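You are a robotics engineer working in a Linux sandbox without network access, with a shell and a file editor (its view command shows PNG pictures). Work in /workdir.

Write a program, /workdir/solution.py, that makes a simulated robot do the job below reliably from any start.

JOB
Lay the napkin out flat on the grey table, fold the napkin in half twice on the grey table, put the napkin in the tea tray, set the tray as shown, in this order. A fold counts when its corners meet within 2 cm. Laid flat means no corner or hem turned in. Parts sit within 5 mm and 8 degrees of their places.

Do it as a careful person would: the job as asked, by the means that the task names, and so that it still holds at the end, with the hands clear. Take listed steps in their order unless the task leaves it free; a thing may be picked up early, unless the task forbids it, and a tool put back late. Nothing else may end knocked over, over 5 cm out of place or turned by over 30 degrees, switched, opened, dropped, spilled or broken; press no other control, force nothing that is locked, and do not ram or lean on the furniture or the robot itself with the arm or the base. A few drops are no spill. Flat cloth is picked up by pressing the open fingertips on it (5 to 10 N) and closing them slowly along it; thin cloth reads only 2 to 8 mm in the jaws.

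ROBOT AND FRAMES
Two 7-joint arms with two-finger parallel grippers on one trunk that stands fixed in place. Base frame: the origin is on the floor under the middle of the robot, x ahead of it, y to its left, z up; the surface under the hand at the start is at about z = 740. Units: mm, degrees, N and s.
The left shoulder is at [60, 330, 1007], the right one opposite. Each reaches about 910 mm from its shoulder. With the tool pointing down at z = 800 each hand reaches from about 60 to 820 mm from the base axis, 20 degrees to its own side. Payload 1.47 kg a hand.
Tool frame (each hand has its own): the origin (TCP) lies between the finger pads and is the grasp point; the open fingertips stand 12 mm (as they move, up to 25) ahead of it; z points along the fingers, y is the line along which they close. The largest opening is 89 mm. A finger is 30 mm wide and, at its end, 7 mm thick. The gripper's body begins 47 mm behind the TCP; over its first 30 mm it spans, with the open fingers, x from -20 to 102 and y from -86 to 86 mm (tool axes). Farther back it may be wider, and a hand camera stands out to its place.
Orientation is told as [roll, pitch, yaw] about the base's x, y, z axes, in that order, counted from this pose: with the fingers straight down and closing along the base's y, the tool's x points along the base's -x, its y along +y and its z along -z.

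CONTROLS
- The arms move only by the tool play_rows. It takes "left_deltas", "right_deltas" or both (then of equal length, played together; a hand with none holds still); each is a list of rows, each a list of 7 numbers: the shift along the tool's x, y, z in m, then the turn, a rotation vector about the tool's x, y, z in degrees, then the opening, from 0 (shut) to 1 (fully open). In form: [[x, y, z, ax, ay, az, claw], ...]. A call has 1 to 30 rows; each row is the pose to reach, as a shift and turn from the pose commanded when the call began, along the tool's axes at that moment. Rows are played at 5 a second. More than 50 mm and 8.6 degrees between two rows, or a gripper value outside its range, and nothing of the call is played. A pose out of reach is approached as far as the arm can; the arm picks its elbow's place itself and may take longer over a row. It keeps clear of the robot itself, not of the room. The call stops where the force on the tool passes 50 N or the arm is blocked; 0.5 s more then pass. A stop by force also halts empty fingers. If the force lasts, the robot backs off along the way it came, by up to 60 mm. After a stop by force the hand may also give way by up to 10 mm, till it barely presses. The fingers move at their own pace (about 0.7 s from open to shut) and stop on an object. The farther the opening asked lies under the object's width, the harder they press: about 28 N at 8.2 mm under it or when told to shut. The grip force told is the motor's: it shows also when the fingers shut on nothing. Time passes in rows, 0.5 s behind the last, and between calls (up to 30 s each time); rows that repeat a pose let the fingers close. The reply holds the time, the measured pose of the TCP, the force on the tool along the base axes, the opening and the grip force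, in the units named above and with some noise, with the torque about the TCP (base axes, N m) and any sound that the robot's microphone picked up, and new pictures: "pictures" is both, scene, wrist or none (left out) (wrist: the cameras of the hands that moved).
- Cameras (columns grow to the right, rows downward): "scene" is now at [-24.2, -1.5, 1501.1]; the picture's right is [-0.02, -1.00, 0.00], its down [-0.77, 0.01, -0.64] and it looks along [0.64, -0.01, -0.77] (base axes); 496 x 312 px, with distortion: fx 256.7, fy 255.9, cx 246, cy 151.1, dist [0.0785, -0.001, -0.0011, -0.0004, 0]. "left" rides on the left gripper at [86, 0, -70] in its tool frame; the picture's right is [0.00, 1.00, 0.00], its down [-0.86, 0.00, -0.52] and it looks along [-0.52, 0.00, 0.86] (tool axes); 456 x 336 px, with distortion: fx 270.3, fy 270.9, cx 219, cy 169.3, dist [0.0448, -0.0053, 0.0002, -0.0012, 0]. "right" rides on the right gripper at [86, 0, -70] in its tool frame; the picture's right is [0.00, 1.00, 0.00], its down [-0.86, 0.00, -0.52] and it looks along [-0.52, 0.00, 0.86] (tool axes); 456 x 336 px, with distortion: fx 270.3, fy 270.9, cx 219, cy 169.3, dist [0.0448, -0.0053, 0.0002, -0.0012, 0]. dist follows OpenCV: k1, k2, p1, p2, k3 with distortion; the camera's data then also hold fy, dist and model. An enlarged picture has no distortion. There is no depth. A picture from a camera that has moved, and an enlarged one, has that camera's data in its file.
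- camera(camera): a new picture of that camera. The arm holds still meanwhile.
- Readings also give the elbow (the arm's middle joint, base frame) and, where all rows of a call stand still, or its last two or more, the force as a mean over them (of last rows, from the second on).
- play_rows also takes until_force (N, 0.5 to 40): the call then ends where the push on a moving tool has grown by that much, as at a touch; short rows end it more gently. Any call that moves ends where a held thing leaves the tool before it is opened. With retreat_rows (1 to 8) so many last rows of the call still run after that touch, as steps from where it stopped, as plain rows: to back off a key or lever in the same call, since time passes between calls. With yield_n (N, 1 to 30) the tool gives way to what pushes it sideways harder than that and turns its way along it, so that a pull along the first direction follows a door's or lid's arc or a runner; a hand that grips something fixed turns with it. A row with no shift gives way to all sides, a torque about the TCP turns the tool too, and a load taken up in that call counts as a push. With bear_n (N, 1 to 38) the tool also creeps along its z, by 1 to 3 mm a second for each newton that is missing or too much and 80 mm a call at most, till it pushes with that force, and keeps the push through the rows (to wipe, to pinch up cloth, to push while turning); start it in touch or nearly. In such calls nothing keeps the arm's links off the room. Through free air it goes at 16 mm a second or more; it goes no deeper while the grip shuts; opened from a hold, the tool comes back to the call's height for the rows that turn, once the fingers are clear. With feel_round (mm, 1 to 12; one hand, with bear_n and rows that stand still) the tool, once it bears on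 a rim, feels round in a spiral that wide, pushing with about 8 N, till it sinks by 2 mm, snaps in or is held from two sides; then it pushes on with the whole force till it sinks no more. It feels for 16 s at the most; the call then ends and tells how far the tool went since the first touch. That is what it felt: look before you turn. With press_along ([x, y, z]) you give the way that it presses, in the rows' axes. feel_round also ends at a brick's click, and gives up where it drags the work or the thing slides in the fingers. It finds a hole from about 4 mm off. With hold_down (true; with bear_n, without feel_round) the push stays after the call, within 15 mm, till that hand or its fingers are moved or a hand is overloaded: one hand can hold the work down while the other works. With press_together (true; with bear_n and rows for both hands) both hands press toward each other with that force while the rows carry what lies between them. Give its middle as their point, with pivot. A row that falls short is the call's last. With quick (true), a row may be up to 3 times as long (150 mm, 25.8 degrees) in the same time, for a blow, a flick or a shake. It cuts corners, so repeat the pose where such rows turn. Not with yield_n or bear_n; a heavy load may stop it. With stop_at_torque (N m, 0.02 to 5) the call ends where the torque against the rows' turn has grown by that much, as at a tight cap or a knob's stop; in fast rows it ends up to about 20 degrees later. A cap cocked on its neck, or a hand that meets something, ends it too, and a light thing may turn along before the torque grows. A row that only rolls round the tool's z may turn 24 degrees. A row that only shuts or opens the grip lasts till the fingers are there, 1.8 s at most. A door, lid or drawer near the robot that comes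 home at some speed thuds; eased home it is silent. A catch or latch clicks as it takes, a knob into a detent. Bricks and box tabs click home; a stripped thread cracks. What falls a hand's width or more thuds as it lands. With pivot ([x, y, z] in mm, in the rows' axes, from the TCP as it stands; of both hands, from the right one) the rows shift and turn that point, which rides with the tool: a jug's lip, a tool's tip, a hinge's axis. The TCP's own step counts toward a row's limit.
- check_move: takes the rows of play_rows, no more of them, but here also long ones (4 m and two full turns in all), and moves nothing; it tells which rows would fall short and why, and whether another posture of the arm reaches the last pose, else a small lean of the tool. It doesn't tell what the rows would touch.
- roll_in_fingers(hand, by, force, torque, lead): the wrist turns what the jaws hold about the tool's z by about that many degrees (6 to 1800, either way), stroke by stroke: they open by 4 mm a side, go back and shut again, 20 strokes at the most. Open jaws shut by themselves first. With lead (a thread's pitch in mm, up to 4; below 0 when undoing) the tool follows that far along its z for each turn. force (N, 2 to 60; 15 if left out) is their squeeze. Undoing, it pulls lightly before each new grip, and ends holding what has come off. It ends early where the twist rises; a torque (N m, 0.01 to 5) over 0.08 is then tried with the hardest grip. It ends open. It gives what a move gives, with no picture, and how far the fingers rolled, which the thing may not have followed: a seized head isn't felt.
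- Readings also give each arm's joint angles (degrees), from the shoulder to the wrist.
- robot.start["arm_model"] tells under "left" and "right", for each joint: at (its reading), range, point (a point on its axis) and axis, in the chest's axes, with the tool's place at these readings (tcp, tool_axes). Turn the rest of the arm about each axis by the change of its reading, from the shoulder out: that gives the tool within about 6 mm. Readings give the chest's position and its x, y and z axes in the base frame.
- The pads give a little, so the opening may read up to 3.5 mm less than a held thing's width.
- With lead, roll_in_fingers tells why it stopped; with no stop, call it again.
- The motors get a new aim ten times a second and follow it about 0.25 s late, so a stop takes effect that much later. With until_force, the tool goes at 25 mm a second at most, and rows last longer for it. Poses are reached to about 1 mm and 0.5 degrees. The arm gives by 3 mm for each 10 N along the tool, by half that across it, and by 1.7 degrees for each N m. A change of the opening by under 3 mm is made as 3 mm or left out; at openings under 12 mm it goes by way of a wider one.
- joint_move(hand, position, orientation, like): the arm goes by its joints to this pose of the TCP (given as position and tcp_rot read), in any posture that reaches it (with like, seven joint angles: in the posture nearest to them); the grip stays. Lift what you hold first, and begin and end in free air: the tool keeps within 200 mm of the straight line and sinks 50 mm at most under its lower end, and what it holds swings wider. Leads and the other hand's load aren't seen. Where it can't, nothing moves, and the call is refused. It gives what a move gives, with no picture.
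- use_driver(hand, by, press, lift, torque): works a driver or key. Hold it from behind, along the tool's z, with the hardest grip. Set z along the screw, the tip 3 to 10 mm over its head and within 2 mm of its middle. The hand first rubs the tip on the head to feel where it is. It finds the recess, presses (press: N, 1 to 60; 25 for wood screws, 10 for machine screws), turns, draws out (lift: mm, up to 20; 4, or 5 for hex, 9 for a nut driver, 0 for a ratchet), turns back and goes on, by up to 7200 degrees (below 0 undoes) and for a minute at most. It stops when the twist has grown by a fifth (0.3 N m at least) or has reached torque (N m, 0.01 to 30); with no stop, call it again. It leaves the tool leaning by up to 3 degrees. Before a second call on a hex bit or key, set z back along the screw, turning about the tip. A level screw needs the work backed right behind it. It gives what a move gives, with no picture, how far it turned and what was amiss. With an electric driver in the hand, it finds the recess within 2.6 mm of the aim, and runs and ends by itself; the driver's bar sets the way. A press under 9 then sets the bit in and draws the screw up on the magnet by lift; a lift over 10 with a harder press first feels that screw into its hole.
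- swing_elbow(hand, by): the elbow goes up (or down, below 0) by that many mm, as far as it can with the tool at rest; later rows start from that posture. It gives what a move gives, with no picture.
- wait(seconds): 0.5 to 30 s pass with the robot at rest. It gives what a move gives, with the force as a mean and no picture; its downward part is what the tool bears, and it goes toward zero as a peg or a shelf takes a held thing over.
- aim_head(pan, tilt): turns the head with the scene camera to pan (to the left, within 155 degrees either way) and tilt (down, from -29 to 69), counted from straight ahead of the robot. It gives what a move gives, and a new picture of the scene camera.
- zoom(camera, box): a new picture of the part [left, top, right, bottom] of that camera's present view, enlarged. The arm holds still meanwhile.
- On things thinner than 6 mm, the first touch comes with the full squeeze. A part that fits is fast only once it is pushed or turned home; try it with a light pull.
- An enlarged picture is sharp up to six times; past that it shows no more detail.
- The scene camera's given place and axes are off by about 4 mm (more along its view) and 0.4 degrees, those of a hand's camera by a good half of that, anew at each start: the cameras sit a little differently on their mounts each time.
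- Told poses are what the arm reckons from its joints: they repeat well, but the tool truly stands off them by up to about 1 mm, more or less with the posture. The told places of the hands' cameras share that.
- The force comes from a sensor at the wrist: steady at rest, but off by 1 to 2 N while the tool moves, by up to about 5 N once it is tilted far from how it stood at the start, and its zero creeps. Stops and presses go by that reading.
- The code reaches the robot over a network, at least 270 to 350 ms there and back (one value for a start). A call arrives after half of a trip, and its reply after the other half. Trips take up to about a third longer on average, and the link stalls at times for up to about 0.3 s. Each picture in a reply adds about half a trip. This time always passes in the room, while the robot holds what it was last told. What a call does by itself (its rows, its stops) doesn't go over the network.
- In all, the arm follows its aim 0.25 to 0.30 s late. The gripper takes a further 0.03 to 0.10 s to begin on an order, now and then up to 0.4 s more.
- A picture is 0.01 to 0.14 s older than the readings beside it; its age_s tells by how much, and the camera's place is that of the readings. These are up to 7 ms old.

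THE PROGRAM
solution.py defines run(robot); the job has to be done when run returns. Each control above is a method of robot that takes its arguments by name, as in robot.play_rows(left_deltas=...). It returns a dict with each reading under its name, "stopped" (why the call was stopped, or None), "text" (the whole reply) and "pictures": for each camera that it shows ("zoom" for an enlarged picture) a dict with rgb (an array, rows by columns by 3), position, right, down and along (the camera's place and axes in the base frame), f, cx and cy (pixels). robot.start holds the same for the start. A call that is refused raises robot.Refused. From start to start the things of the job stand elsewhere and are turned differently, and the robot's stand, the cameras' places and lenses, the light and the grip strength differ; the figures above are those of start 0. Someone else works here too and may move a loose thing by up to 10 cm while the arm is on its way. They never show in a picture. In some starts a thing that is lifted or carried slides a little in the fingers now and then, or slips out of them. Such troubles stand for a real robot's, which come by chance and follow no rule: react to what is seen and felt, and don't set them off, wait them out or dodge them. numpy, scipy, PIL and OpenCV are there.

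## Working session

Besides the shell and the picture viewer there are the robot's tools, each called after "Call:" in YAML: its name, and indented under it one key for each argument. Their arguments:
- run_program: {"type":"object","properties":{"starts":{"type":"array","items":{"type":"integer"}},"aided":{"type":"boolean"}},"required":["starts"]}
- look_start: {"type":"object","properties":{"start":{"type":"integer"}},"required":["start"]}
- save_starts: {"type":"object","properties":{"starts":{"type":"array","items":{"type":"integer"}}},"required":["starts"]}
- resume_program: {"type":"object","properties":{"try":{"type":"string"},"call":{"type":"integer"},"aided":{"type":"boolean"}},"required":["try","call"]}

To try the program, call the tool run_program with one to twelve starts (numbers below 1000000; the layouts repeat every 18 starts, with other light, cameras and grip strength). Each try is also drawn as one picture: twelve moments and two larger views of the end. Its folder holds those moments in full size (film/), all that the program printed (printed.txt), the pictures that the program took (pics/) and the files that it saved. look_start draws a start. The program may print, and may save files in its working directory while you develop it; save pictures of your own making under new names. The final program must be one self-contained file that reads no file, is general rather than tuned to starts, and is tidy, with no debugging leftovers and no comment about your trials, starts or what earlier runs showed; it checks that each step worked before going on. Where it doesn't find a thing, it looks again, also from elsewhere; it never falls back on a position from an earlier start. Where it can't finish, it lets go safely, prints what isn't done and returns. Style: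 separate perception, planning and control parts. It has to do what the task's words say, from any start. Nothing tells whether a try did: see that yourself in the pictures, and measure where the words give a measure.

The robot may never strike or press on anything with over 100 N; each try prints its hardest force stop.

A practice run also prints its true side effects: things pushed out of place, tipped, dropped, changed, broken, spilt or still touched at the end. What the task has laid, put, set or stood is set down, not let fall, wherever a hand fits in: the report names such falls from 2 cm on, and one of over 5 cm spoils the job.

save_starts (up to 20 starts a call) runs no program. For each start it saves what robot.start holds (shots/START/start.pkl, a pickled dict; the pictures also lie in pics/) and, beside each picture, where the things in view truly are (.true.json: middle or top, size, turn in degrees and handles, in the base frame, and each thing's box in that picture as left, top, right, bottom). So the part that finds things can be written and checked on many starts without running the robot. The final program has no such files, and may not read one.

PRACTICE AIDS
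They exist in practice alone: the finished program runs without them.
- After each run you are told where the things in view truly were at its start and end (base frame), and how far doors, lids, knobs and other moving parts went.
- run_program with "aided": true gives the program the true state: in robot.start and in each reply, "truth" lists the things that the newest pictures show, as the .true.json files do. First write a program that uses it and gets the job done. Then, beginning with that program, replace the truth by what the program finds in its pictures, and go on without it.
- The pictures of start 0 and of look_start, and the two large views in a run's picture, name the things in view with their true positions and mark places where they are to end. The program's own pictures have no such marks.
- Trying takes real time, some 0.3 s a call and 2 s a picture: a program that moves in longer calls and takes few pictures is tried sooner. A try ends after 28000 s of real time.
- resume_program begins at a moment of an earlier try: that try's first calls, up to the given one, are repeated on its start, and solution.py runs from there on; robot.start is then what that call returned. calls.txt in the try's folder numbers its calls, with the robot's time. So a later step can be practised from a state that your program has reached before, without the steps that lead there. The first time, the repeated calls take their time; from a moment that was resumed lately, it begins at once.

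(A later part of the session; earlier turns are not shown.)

View /workdir/tmp/a.png

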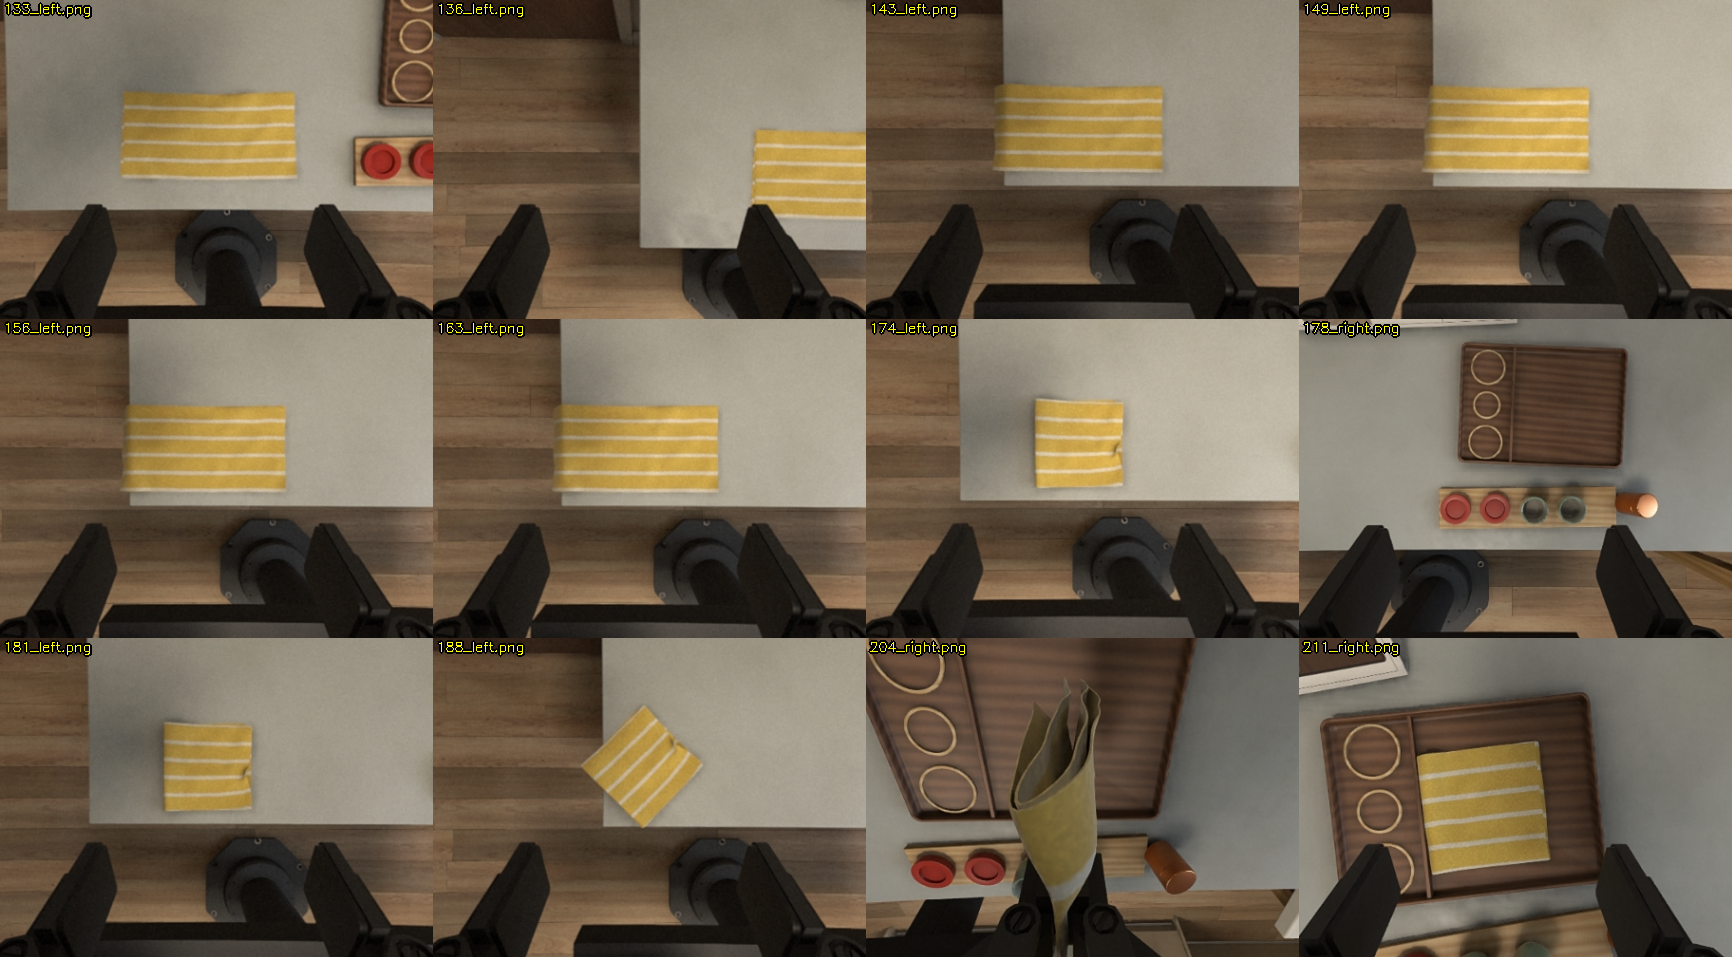

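```bash
cd /workdir && ls && cmp solution.py tmp/solution_091.py && wc -l src/*.py && ls runs 2>/dev/null | tail -15
```

```text
__pycache__
dev
pics
runs
shots
solution.py
src
start0
tmp
   42 src/00_head.py
  128 src/10_geometry.py
  130 src/20_pictures.py
  188 src/22_napkin.py
  221 src/24_tea_set.py
  133 src/30_planning.py
  127 src/32_tea_plan.py
  146 src/40_control.py
  356 src/50_napkin_steps.py
  249 src/52_tray_steps.py
   36 src/60_job.py
 1756 total
089_start371
089_start373
090_start366
091_start374
091_start375
091_start376
091_start377
091_start378
091_start379
091_start380
091_start381
091_start384
091_start387
091_start389
091_start391
```

```bash
cd /workdir && cat src/50_napkin_steps.py
```

```text
# ----------------------------------------------------------------------------
# Steps: the napkin
# ----------------------------------------------------------------------------

VIEW_HEIGHT = 440.0
PINCH_OPENING = 40.0
EVEN = -6.0                            # the overlength that two equal halves show once they are lifted
OVERHANG = 24.0                        # of a hem that is to be taken by its faces
SCOOP_GAP = 7.0                        # between the table's edge and the fingertips that take it
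SCOOP_POSTURE = [-90, 45, 60, 115, -10, 55, -20]  # leaves the shoulder room to turn while the hand comes inward
PACK_THICKNESS = 2.15                  # the least that all four layers read in the jaws
CORNER_BITE = 30.0                     # how far they reach over the pack's closed corner


class NapkinWork:
    """Spreads, folds and stows the napkin."""

    def __init__(self, arms):
        self.arms = arms
        self.room = None                # the free part of the table
        self.cloth = self.sheet = None  # the napkin as last seen
        self.folds = 0

    def view_from(self, place, height, heading=0.0):
        """The napkin as a hand's camera sees it from over the place, or None."""
        hand = hand_for(place)
        self.arms.park("right" if hand == "left" else "left")
        self.arms.swing(hand, camera_at(over_table(place, height), heading))
        picture = self.arms.picture(hand)
        return find_cloth(TopView(picture, picture["position"], 420, fingers=True))

    def find(self):
        """Looks over the table, from one place after another, for the napkin and the room round it."""
        self.arms.swing("right", PARKED["right"])
        for place in ((470, 280), (600, 340), (400, 200), (560, 100), (560, -250), (560, -500)):
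            cloth = self.view_from(place, 520)
            self.room = self.room or (cloth and find_room(cloth))
            if cloth and self.room:
                return self.look(cloth.centre)
        raise Failed("the napkin is not to be seen on the table")

    def look(self, centre, heading=0.0):
        """Looks down on the napkin, which is expected to have its middle at that place."""
        for _ in range(3):
            self.cloth = self.view_from(centre - 55 * unit(heading), VIEW_HEIGHT, heading)
            if self.cloth is None or self.cloth.whole or distance(self.cloth.centre, centre) < 15:
                break
            centre = self.cloth.centre
        if self.cloth is None:
            raise Failed("the napkin is not where it was expected")
        self.sheet = Sheet(self.cloth)

    def calibrate(self):
        """Sees the napkin with the hand turned two ways: the difference tells how the camera sits."""
        pictures, places = [], []
        for heading in (-75, 0):
            self.look(self.sheet.centre, heading)
            pictures.append(self.cloth.view.picture)
            places.append(self.cloth.centre)
        self.arms.calibrate("left", pictures, places)
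        self.look(self.sheet.centre)

    def slide(self, starts, goals, opening, level=0.0):
        """Presses the fingertips on the cloth, which lies at that level or lower, and draws it along."""
        def tips(hand, grip, height):
            lean = lean_to_reach(hand, over_table(grip.place, 0))
            return tips_at(over_table(grip.place, level + height), grip.heading, lean, opening)

        waiting = 4 + int(level / 2)
        self.arms.move({h: [tips(h, starts[h], 110), tips(h, starts[h], 8)] for h in starts})
        self.arms.move({h: [tips(h, starts[h], 3)] * waiting + [tips(h, goals[h], 3)] * 2 for h in starts},
                       step=18, turn=5, bear_n=4)
        self.arms.rise(starts, 90, max(opening, 60))

    def drag(self, start, goal, opening=80.0):
        self.slide({"left": start}, {"left": goal}, opening)
        turn = Rotation.from_euler("z", goal.heading - start.heading, degrees=True).as_matrix()[:2, :2]
        self.look(goal.place + turn @ (self.cloth.centre - start.place))

    def drag_hem(self):
        self.drag(hem_middle(self.cloth), Grip(np.array([self.room.near + 200, self.room.right + 25]), 90))

    def drag_corner(self, direction):
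        """Draws a corner as far as there is room: what is turned under behind it rolls out."""
        self.drag(Grip(corner_towards(self.cloth, self.room, direction), 90),
                  Grip(room_corner(self.room, direction), 90), 20)

    def stretch(self, direction):
        """Holds a corner down with the right hand and draws the opposite one away, to pull pleats out."""
        held, drawn = (corner_towards(self.cloth, self.room, d) for d in (direction, direction + 180))
        if distance(held, drawn) < 190:
            return
        slack = np.clip(NAPKIN * np.sqrt(2) - 76 - distance(held, drawn), 0, 120)
        goal = within(self.room._replace(far=np.inf), drawn + (slack + 12) * unit(azimuth(drawn - held)), 15)
        self.slide({"left": Grip(drawn, 90), "right": Grip(held, 90)},
                   {"left": Grip(goal, 90), "right": Grip(held, 90)}, 20)
        self.look(self.cloth.centre)

    def comb(self, side):
        """Slides one side over the table's edge, where what is turned under falls open, and draws the sheet back."""
        flap = max(self.sheet.bluntness[side - 1], self.sheet.bluntness[side])
        for inset in (30, np.clip(52 + 2 * flap, 76, 120)):
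            self.drag(*tow(self.sheet, side, overhanging(self.sheet, self.room, side, inset - 18), inset))
        home = folding_place(self.room)
        self.drag(*tow(self.sheet, (side + 2) % 4, home))
        for _ in range(2):
            if is_nearly_open(self.sheet) and not ready_to_fold(self.sheet, self.room):
                self.drag(*tow(self.sheet, np.argmax(self.sheet.normals @ (home - self.sheet.centre)), home))

    def brush_corners(self):
        """Skims the shut fingertips outward over each corner, to lay down a tip that stands up."""
        for corners in ({"left": 0, "right": 3}, {"left": 1, "right": 2}):
            self.arms.move({hand: brushing(hand, self.sheet, k) for hand, k in corners.items()}, step=25)
        self.look(self.sheet.centre)

    def flatten(self):
        """Opens the heap by one of its hems, then drags, stretches and combs it until it lies as a whole square."""
        moves = [partial(self.drag_corner, 45), partial(self.drag_corner, -135), partial(self.stretch, -135),
                 partial(self.drag_corner, 135), partial(self.drag_corner, -45), partial(self.stretch, -45)]
        for count, move in enumerate([self.drag_hem] + moves * 3):
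            for side in (NEAR, LEFT):
                if is_nearly_open(self.sheet):
                    self.comb(side)
                    if self.sheet.worst_gap < 18 and ready_to_fold(self.sheet, self.room):
                        self.brush_corners()
                        if is_open(self.sheet, max(11, count + 6)):
                            return
            move()
        raise Failed("the napkin does not come flat")

    def work_fingers(self, grips, start, end):
        """Presses the fingertips on the cloth, takes them slowly from one opening to the other and lifts a little."""
        def tips(hand, height, opening):
            return opened(tips_at(over_table(grips[hand].place, height), grips[hand].heading, opening=start), opening)

        self.arms.move({h: [tips(h, 12, start)] for h in grips})
        openings = [start] * 7 + list(np.linspace(start, end, 9)) + [end] * 3
        with suppress(Slipped):
            self.arms.move({h: [tips(h, 5, opening) for opening in openings] for h in grips}, bear_n=10)
        self.arms.rise(grips, 30, end)

    def unevenness(self, grips):
        """Lifts the pinches until the corners draw in. Tells how far the halves differ, at the worse side."""
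        if not all(map(self.arms.holds, HANDS)):
            return np.inf
        self.arms.rise(HANDS, 62, 0)
        return max(abs(overlength(self.arms.picture(hand), grip.place, self.sheet, -unit(grip.heading)) - EVEN)
                   for hand, grip in grips.items())

    def pinch_middle(self):
        """Pinches both ends of the middle line; after a slip or a pleat, smooths the cloth and starts again."""
        for allowed in (14, 17, 22):
            grips = middle_line(self.cloth, self.sheet)
            self.arms.move({h: [tips_at(over_table(grip.place, 130), grip.heading, opening=PINCH_OPENING)]
                            for h, grip in grips.items()})
            self.work_fingers(grips, PINCH_OPENING, 0)
            if self.unevenness(grips) < allowed:
                return grips
            self.work_fingers(grips, 0, PINCH_OPENING + 25)
            self.arms.rise(HANDS, 80, FULL_OPEN)
            self.look(self.sheet.centre)
            for direction in (-135, -45):
                self.stretch(direction)
            self.flatten()
        raise Failed("the napkin could not be pinched at its middle")

    def fold_once(self):
        """Lifts the flat napkin by its middle line and draws it, doubled, back onto the table over the near edge."""
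        grips = self.pinch_middle()
        half = distance(grips["left"].place, grips["right"].place) / 2
        edge = np.array([self.room.near, folding_place(self.room)[1]])

        def pose(hand, centre, height, back, opening=0.0, turn=0.0):
            point = over_table(centre + SIDE[hand] * half * unit(turn + 90), height)
            return opened(leaning_back(hand, point, turn + 90 * SIDE[hand], back), opening)

        lift = range(102, 151, 3)  # slowly: here the hems sweep inward and leave the table, and a flung corner hooks in
        path = ((-55, 150, 10), (-55, 80, 28), (10, 60, 28), (90, 35, 24), (160, 12, 18), (185, 10, 18))
        release = ((185, 10, 18, 12), (189, 10, 18, 24), (199, 11, 18, 28), (219, 20, 18, 28), (225, 45, 18, 28),
                   (175, 120, 10, 40))
        self.arms.move({h: [pose(h, self.sheet.centre - [height / 4, 0], height, 0, turn=grips["left"].heading - 90)
                            for height in lift] for h in HANDS}, step=20)
        self.arms.move({h: [pose(h, edge + [run, 0], *rest) for run, *rest in path] for h in HANDS}, step=20, turn=4)
        self.arms.move({h: [pose(h, edge + [run, 0], *rest) for run, *rest in release] for h in HANDS}, step=20)
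        self.look(edge + [140, 0])
        if not is_folded(self.sheet, 1):
            raise Failed("the first fold is not true")
        self.folds = 1

    def measure_left_edge(self):
        """Looks straight down on the table's left edge: seen aslant, its place is too unsure to reach round it."""
        place = np.array([self.room.near + 150, self.room.left])
        self.arms.swing("left", camera_at(over_table(place, VIEW_HEIGHT), 0))
        view = TopView(self.arms.picture("left"), place, 140)
        edge = find_edge(view, place - [0, 20], yellowness(view.tones) > 0.22, "left")
        if edge and abs(edge(place[0] - 40) - self.room.left) < 15:
            self.room = self.room._replace(left=edge(place[0] - 40))

    def scoop(self, place):
        """Brings a finger up under the cloth that overhangs the left edge and shuts on it. Tells whether it holds."""
        def pose(out, height, opening):
            return lower_finger_at(over_table(place + [0, out], height), 0, (0, out / 5 - 65), opening)

        above = pinch_at(over_table(place + [0, 30], 130), 0, (0, -50), 64)
        self.arms.swing("left", shifted(above, [0, 0, 60]), SCOOP_POSTURE)
        self.arms.go("left", above, pose(48, -40, 76), pose(0, -40, 76))
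        if self.arms.creep("left", pose(0, 0, 76)):  # the finger has met the table
            self.room = self.room._replace(left=self.room.left + 5)
            self.arms.go("left", pose(0, -40, 76), pose(48, -40, 76), above)
            return False
        self.arms.go("left", *[pose(0, 0, opening) for opening in (64, 48, 32, 20, 8, 0, 0, 0, 0)], step=12)
        if self.arms.holds("left"):
            return True
        self.arms.go("left", pose(0, 0, 30), pose(40, 0, 30), above)
        return False

    def take_strip_end(self):
        """Slides the strip's left end over the table's edge and takes it. Tells its centre line and where on it."""
        length, overhang = self.sheet.size[1], OVERHANG
        for count in range(5):
            left_end = self.room.left + overhang
            right_end, along = centre_line(self.cloth, self.sheet)
            self.drag(Grip(right_end + (length - 50) * along, azimuth(along)),
                      Grip(np.array([self.room.near + 100, left_end - 50]), 90))
            right_end, along = centre_line(self.cloth, self.sheet)
            length = max(length, self.sheet.size[1])
            run = (self.room.left + SCOOP_GAP - right_end[1]) / along[1]
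            lies_well = abs(right_end[1] + length - left_end) < 5 + count and abs(along[0]) < 0.05 + 0.02 * count
            if self.sheet.size[1] < length - 14 - 2 * count:  # the end hangs down
                overhang -= 4
            elif lies_well and self.scoop(right_end + run * along - [10, 0]):
                return right_end - [10, 0], along, run, length - run
        raise Failed("the end of the folded napkin could not be taken")

    def fold_again(self):
        """Takes the strip's left end by its faces and lays it on the other end."""
        self.measure_left_edge()
        right_end, along, start, end = self.take_strip_end()
        end += 4

        def pose(run, height, lean, opening=0.0):
            return pinch_at(over_table(right_end + run * along, height), azimuth(along) - 90, lean * along, opening)

        path = ((.02, 20, -55), (.15, 50, -30), (.35, 75, 0), (.6, 75, 20), (.85, 45, 40), (1, 20, 50))
        self.arms.go("left", *[pose(start + share * (end - start), *rest) for share, *rest in path], step=20)
        self.arms.go("left", pose(end, 20, 50, 20), pose(end, 20, 50, 20), pose(end - 30, 40, 50, 20),
                     pose(end - 40, 120, 30, 40), step=15)
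        self.look(right_end + [0, NAPKIN / 4])
        if not is_folded(self.sheet, 2):
            raise Failed("the second fold is not true")
        self.folds = 2

    def lift_pack(self):
        """Turns the pack's closed corner over the table's edge, takes it there and lifts it."""
        start, to_corner = Grip(self.sheet.centre, self.sheet.angle), self.sheet.size / 2 @ [unit(45), unit(135)]
        for _ in range(3):
            corner = np.array([self.room.near + 105, self.room.left + SCOOP_GAP + CORNER_BITE])
            goal = Grip(corner - to_corner, 45)
            self.drag(start, goal)
            tip = max(self.sheet.corners, key=lambda point: point[1])
            place = np.array([tip[0], self.room.left + SCOOP_GAP])
            if abs(tip[1] - corner[1]) < 10 and self.scoop(place):
                self.arms.go("left", pinch_at(over_table(place, 25), 0, (0, -60)),
                             pinch_at(over_table(place - [20, 40], 110), 0, (0, -30)),
                             pinch_at(over_table([min(place[0] - 30, 470), place[1] - 90], 220), 0), step=30)
                return
            start = Grip(goal.place + tip - corner, self.sheet.angle % 90)
        raise Failed("the corner of the folded napkin could not be taken")

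    def hand_over(self):
        """Passes the hanging pack to the right hand, which takes it by the middle of its spine."""
        place = np.array([np.clip(self.room.near + 150, 410, 520), self.room.right + 150])
        left, right = handing_over(place, 0)
        self.arms.go("left", left, step=30)
        self.arms.swing("right", opened(shifted(right, [0, -120, 70]), 76))
        inward = axes_of(right)[:, 2]
        for deeper in (0, 10):
            grip = shifted(right, deeper * inward)
            self.arms.go("right", opened(shifted(right, -60 * inward), 76),
                         *[opened(grip, opening) for opening in (76, 55, 35, 20, 8, 0, 0, 0, 0)], step=20)
            if self.arms.width("right") > PACK_THICKNESS:
                break
        if not self.arms.holds("right"):
            raise Failed("the right hand has missed the napkin")
        left, right = handing_over(place, -45)
        self.arms.move({"left": [left], "right": [shifted(right, [0, 0, -deeper])]}, turn=5)
        back = -axes_of(left)[:, 2]
        self.arms.go("left", *[opened(shifted(left, away * back), 30) for away in (0, 0, 50, 150)], step=25)

    def carry_over(self, tray):
        self.arms.go("right", shifted(self.arms.pose("right"), [0, -30, 20]), way_into(tray)[0], step=30, turn=6)

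    def lay_in(self, tray):
        """Lays the hanging pack in the tray and slips the lower finger out from under it."""
        way = way_into(tray)
        back = unit(way[0][3] + 90)
        self.arms.go("right", *way[:2], step=30, turn=6)
        self.arms.go("right", *way[2:], step=15)
        self.arms.go("right", *[opened(shifted(way[-1], [*away * back, up]), 22)
                                for away, up in ((0, 0), (0, 0), (36, 26), (28, 100))], step=15)

    def settle(self, tray):
        """Looks at the pack in the tray, and slides it to the middle of its compartment if it lies on a rim."""
        for _ in range(3):
            self.arms.go("right", view_from_above(tray.bed, 330))
            view = TopView(self.arms.picture("right"), tray.bed, 260, height=TABLE + TRAY_FLOOR + 4, fingers=True)
            cloth = find_cloth(view)
            if cloth is None or not tray.beds(cloth.centre):
                break
            if not is_folded(Sheet(cloth), 2):
                raise Failed("the napkin has come undone in the tray")
            if tray.beds(cloth.outline):
                return
            self.slide({"right": Grip(cloth.centre, 0)}, {"right": Grip(tray.bed, 0)}, 40, TRAY_RIM)
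        raise Failed("the napkin does not lie in the tray")

    def recover(self):
        """Lays what a hand still holds of the napkin on the free table, and looks for the napkin anew."""
        for hand in sorted(HANDS[::-1], key=self.arms.holds):
            if [h for h in HANDS if self.arms.holds(h)] == [hand]:
                with suppress(Failed):
                    self.arms.go(hand, *trailing(hand, self.arms.pose(hand), self.room), step=25)
            pose = opened(self.arms.pose(hand), max(self.arms.width(hand), 30))
            with suppress(Failed):
                self.arms.go(hand, pose, pose, shifted(pose, -80 * axes_of(pose)[:, 2]), step=25)
            self.arms.swing(hand, PARKED[hand])
        self.find()

    def fold(self):
        """Lays the napkin flat and folds it twice, going on from the folds that it is seen to have kept."""
        if not self.folds or not is_folded(self.sheet, self.folds):
            self.folds = 0
            self.flatten()
            self.calibrate()
            self.fold_once()
        if self.folds == 1:
            self.fold_again()

    def stow(self, tea):
        self.arms.park("left")
        tray = tea.find_tray()
        self.look(self.sheet.centre)
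        self.lift_pack()
        self.hand_over()
        self.carry_over(tray)
        self.lay_in(tea.confirm_tray())

    def fold_and_stow(self, tea):
        """Does the napkin's part of the job. Once the napkin has left the free table it is not dragged back."""
        if self.cloth.centre[1] > self.room.right:
            self.fold()
            self.stow(tea)
        self.arms.park("left")
        self.settle(tea.tray or tea.find_tray())
```

```bash
cd /workdir && ls runs/091_start379 runs/091_start379/film | head -50; cat runs/091_start379/printed.txt; sed -n 100,180p runs/091_start379/calls.txt | cut -c1-170; cat dev/napk.py; cat dev/lib.py; cat dev/hooks.py
```

```text
runs/091_start379:
calls.txt
film
film.png
pics
printed.txt
solution.py

runs/091_start379/film:
00_0s.png
01_31s.png
02_67s.png
03_92s.png
04_118s.png
05_152s.png
06_218s.png
07_278s.png
08_346s.png
09_430s.png
10_572s.png
11_697s.png
Done: the napkin lies folded in the tray, and the tray is set.
100 226.1 s play_rows
101 232.7 s play_rows
102 236.6 s play_rows
103 239.8 s play_rows
104 241.8 s joint_move
105 243.2 s play_rows
106 243.5 s camera
107 246.8 s joint_move
108 247.1 s camera
109 251.2 s play_rows
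110 255.7 s play_rows
111 256.9 s play_rows
112 260.0 s joint_move
113 261.5 s play_rows
114 261.8 s camera
115 266.2 s play_rows
116 268.2 s play_rows
117 269.5 s play_rows
118 271.9 s joint_move
119 273.3 s play_rows
120 273.6 s camera
121 277.8 s play_rows
122 279.9 s play_rows
123 281.1 s play_rows
124 283.4 s joint_move
125 284.9 s play_rows
126 285.2 s camera
127 289.4 s play_rows
128 291.4 s play_rows
129 292.7 s play_rows
130 294.9 s joint_move
131 296.4 s play_rows
132 296.7 s camera
133 300.5 s joint_move
134 301.9 s play_rows
135 304.4 s play_rows
136 308.1 s play_rows
137 310.7 s play_rows
138 315.8 s play_rows
139 318.8 s play_rows
140 322.5 s joint_move
141 323.9 s play_rows
142 324.2 s camera
143 326.6 s play_rows
144 328.1 s joint_move
145 328.4 s camera
146 330.9 s play_rows
147 332.7 s joint_move
148 333.0 s camera
149 336.2 s play_rows
150 340.1 s play_rows
151 341.9 s play_rows
152 344.1 s joint_move
153 345.5 s play_rows
154 345.8 s camera
155 349.3 s joint_move
156 350.8 s play_rows
157 353.2 s play_rows
158 356.9 s play_rows
159 359.6 s play_rows
160 362.4 s play_rows
161 365.8 s play_rows
162 368.5 s joint_move
163 369.9 s play_rows
164 380.2 s play_rows
165 383.0 s play_rows
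166 385.7 s play_rows
167 390.0 s play_rows
168 390.3 s camera
169 392.8 s play_rows
170 398.5 s play_rows
171 401.3 s play_rows
172 404.8 s play_rows
173 407.0 s play_rows
174 407.3 s camera
175 409.8 s play_rows
176 413.9 s play_rows
177 415.3 s play_rows
178 417.1 s play_rows
179 417.4 s camera
180 419.6 s joint_move
# napk.py RUN_startK : the napkin from the pinch to the tray
exec(open('/workdir/dev/lib.py').read())
d=sys.argv[1]; fs=sorted(glob.glob(f'/workdir/runs/{d}/pics/*_[lr]*.png')); last=max(i for i,f in enumerate(fs) if f.endswith('left.png'))
ims=[];labs=[]
for f in fs[last-9:last+3]:
    im=cv2.imread(f); ims.append(cv2.resize(im,None,fx=0.95,fy=0.95,interpolation=cv2.INTER_AREA)); labs.append(os.path.basename(f))
grid(ims,4,labs)
import glob,pickle,sys,os
exec(''.join(open(f).read() for f in sorted(glob.glob('/workdir/src/*.py'))))
np.set_printoptions(precision=1,suppress=True,linewidth=200)
def up(im): return np.ascontiguousarray(np.swapaxes(im,0,1)[::-1,::-1])
def dot(view,im,p,col=(0,0,255),r=3,th=1): cv2.circle(im,tuple(np.round(view.pixel(p[:2])).astype(int).tolist()),r,col,th)
def grid(ims,cols,labels=None,out='/workdir/tmp/a.png'):
    H=max(i.shape[0] for i in ims); W=max(i.shape[1] for i in ims); ims=[np.pad(i,((0,H-i.shape[0]),(0,W-i.shape[1]),(0,0))) for i in ims]
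    for i,l in zip(ims,labels or []): cv2.putText(i,l,(3,13),0,0.45,(0,0,0),3); cv2.putText(i,l,(3,13),0,0.45,(0,255,255),1)
    while len(ims)%cols: ims.append(ims[0]*0)
    cv2.imwrite(out,np.vstack([np.hstack(ims[i:i+cols]) for i in range(0,len(ims),cols)]))
def load_pic(f):
    import json
    j=json.load(open(f[:-4]+'.json')); p={k:(np.array(v) if isinstance(v,list) else v) for k,v in j.items()}; p['rgb']=np.ascontiguousarray(cv2.imread(f)[...,::-1]); return p
# ---- development hooks ----
import pickle,time
np.set_printoptions(precision=1,suppress=True,linewidth=200)
LOG=open('log.txt','a')
def log(*a): print(*a,file=LOG,flush=True)
_i=Arms.__init__
def _ini(s,r):
    _i(s,r); s.opening={h:0.0 if s.readings[h+'_grip_force']>10 else s.width(h) for h in HANDS}
Arms.__init__=_ini
_call=Arms.call
def call(s,c,**k):
    s.n=getattr(s,'n',0)+1
    r=_call(s,c,**k)
    if r.get('stopped') and 'as much as was asked' not in r['stopped']: log('STOPPED',s.n,r['stopped'])
    for l in r['text'].split('\n'):
        if 'reach' in l or 'sound' in l or 'heard' in l: log('NOTE',s.n,l[:170])
    return r
Arms.call=call
def truth(a,name): return [t for t in a.readings.get('truth',[]) if t['name']==name]
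def tc(a):
    t=truth(a,'napkin'); return np.array(t[0]['own_corners']) if t else np.zeros((4,3))
def rel(a,tag):
    t=truth(a,'napkin')
    log(tag,'n',getattr(a,'n',0),'t',a.readings['time'],*([(tc(a)-[0,0,740]).astype(int).tolist(),t[0]['lies_open'],t[0]['top_z']] if t else []),'w',a.width('left'),a.width('right'))
def show(a,h,tag=''):
    st=a.readings; log(tag,h,'n',getattr(a,'n',0),a.measured(h),'F',st[h+'_ft_force'],'w',a.width(h),'j',np.round(st[h+'_joint angles']).astype(int).tolist())
_look=NapkinWork.look
def look(s,*a,**k):
    _look(s,*a,**k); rel(s.arms,'look'); S=s.sheet; c=s.cloth
    log('sheet',S.centre,S.size,round(S.angle,1),round(S.worst_gap,1),round(max(S.bluntness),1),c.whole,S.white_side)
    pickle.dump(dict(pic=c.view.picture,truth=s.arms.readings.get('truth')),open(f'look_{s.arms.n:03d}.pkl','wb'))
NapkinWork.look=look
def after(cls,name):
    f=getattr(cls,name)
    def g(s,*a,**k):
        r=f(s,*a,**k); rel(s.arms,name+(' '+str(r) if isinstance(r,(bool,np.bool_)) else '')); return r
    setattr(cls,name,g)
def true_lane(a):
    ys=[t['centre'][1]+(175 if t['name'] in('cup board',) else 168 if t['name']=='tea tray' else 30) for t in a.readings['truth'] if 'centre' in t and t['name'] not in('napkin','tea tray leaflet')]
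    return max(max(ys)+28+147,70)
def guarded(f):
    def run(robot):
        import traceback
        try: f(robot)
        except Exception: log(traceback.format_exc()[-600:]); print('EXC')
    return run
def start_no():
    import os
    return int(os.getcwd().split('start')[-1])
def gaps(a,tag=''):
    C=tc(a); D=np.linalg.norm(C[:,None]-C[None],axis=2)
    if D.max()<100: log('GAPS'+tag,round(D.max(),1),(C-C[C[:,2].argmin()]).astype(int).tolist()); return
    D[np.eye(4)>0]=999; o=np.argsort(-C[:,1]); lo=[i for i in (0,3)]
    log('GAPS'+tag,D.min(1)[[o[0],o[-1]]],[(C[i]-C[D[i].argmin()]).astype(int).tolist() for i in lo])
def true_room(a):
    T=truth(a,'grey table')[0]['top']; near=T[0]-339.5
    return Room(near,min(near+385,850),true_lane(a)-147,T[1]+600)
def parts(a):
    T=a.readings.get('truth',[]); tr=[t for t in T if t['name']=='tea tray' and 'centre' in t]
    return [(t['name'].split()[-1][0],[int(v) for v in t['centre']],t['tilt']) for t in T if t['name'] in('red saucer','green tea beaker','copper tea caddy')]
def traced(cls,name,fmt=lambda r:''):
    f=getattr(cls,name)
    def g(s,*a,**k):
        r=f(s,*a,**k); log(name,'n',s.arms.n,'t',s.arms.readings['time'],*[x.name for x in a if isinstance(x,Kind)],fmt(r),'w',s.arms.width('right')); return r
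    setattr(cls,name,g)
traced(TrayWork,'locate',lambda r:f'{r[0].centre} {r[0].tilt:.0f}')
traced(TrayWork,'pick',lambda r:round(r,1)); traced(TrayWork,'carry',str); traced(TrayWork,'stand_up'); traced(TrayWork,'nudge'); traced(TrayWork,'set_part'); traced(TrayWork,'survey',str)
_pic=Arms.picture
def pic(s,c):
    p=_pic(s,c); pickle.dump(dict(pic=p,truth=s.readings.get('truth')),open(f'pic_{s.n:03d}.pkl','wb')); return p
Arms.picture=pic
for m in ('scoop','lift_pack','hand_over','lay_in'): after(NapkinWork,m)
_ov=overlength
OV=[]
def overlength(p,place,sheet,inward):
    r=_ov(p,place,sheet,inward); OV.append(r); return r
_un=NapkinWork.unevenness
def true_asym(s,grips):
    C=tc(s.arms); out=[]
    for h in HANDS:
        q=s.arms.measured(h)[:2]; c=C[np.argsort(np.linalg.norm(C[:,:2]-q,axis=1))[:2]]; d=(c[:,:2]-q)@s.sheet.normals[0]
        out.append(d.sum()+(np.sign(d)*(c[:,2]-741)*0.3).sum())
    return np.array(out)
def un(s,grips):
    OV.clear(); r=_un(s,grips); T=true_asym(s,grips)
    log('ASYM',s.arms.n,'true',T.round(),'seen',[o if o is None else round(o) for o in OV],'w',s.arms.width('left'),s.arms.width('right')); return r
NapkinWork.unevenness=un
def zoom(a,centre,half=130):
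    p=a.scene; c=project(p,np.array(centre,float)); d=np.linalg.norm(np.array(centre)-p['position']); r=half*p['f']/d
    a.call('zoom',camera='scene',box=[int(max(c[0]-1.4*r,0)),int(max(c[1]-r,0)),int(min(c[0]+1.4*r,495)),int(min(c[1]+r,311))])
    log('zoom',a.n,(tc(a)-[0,0,740]).astype(int).tolist())
```

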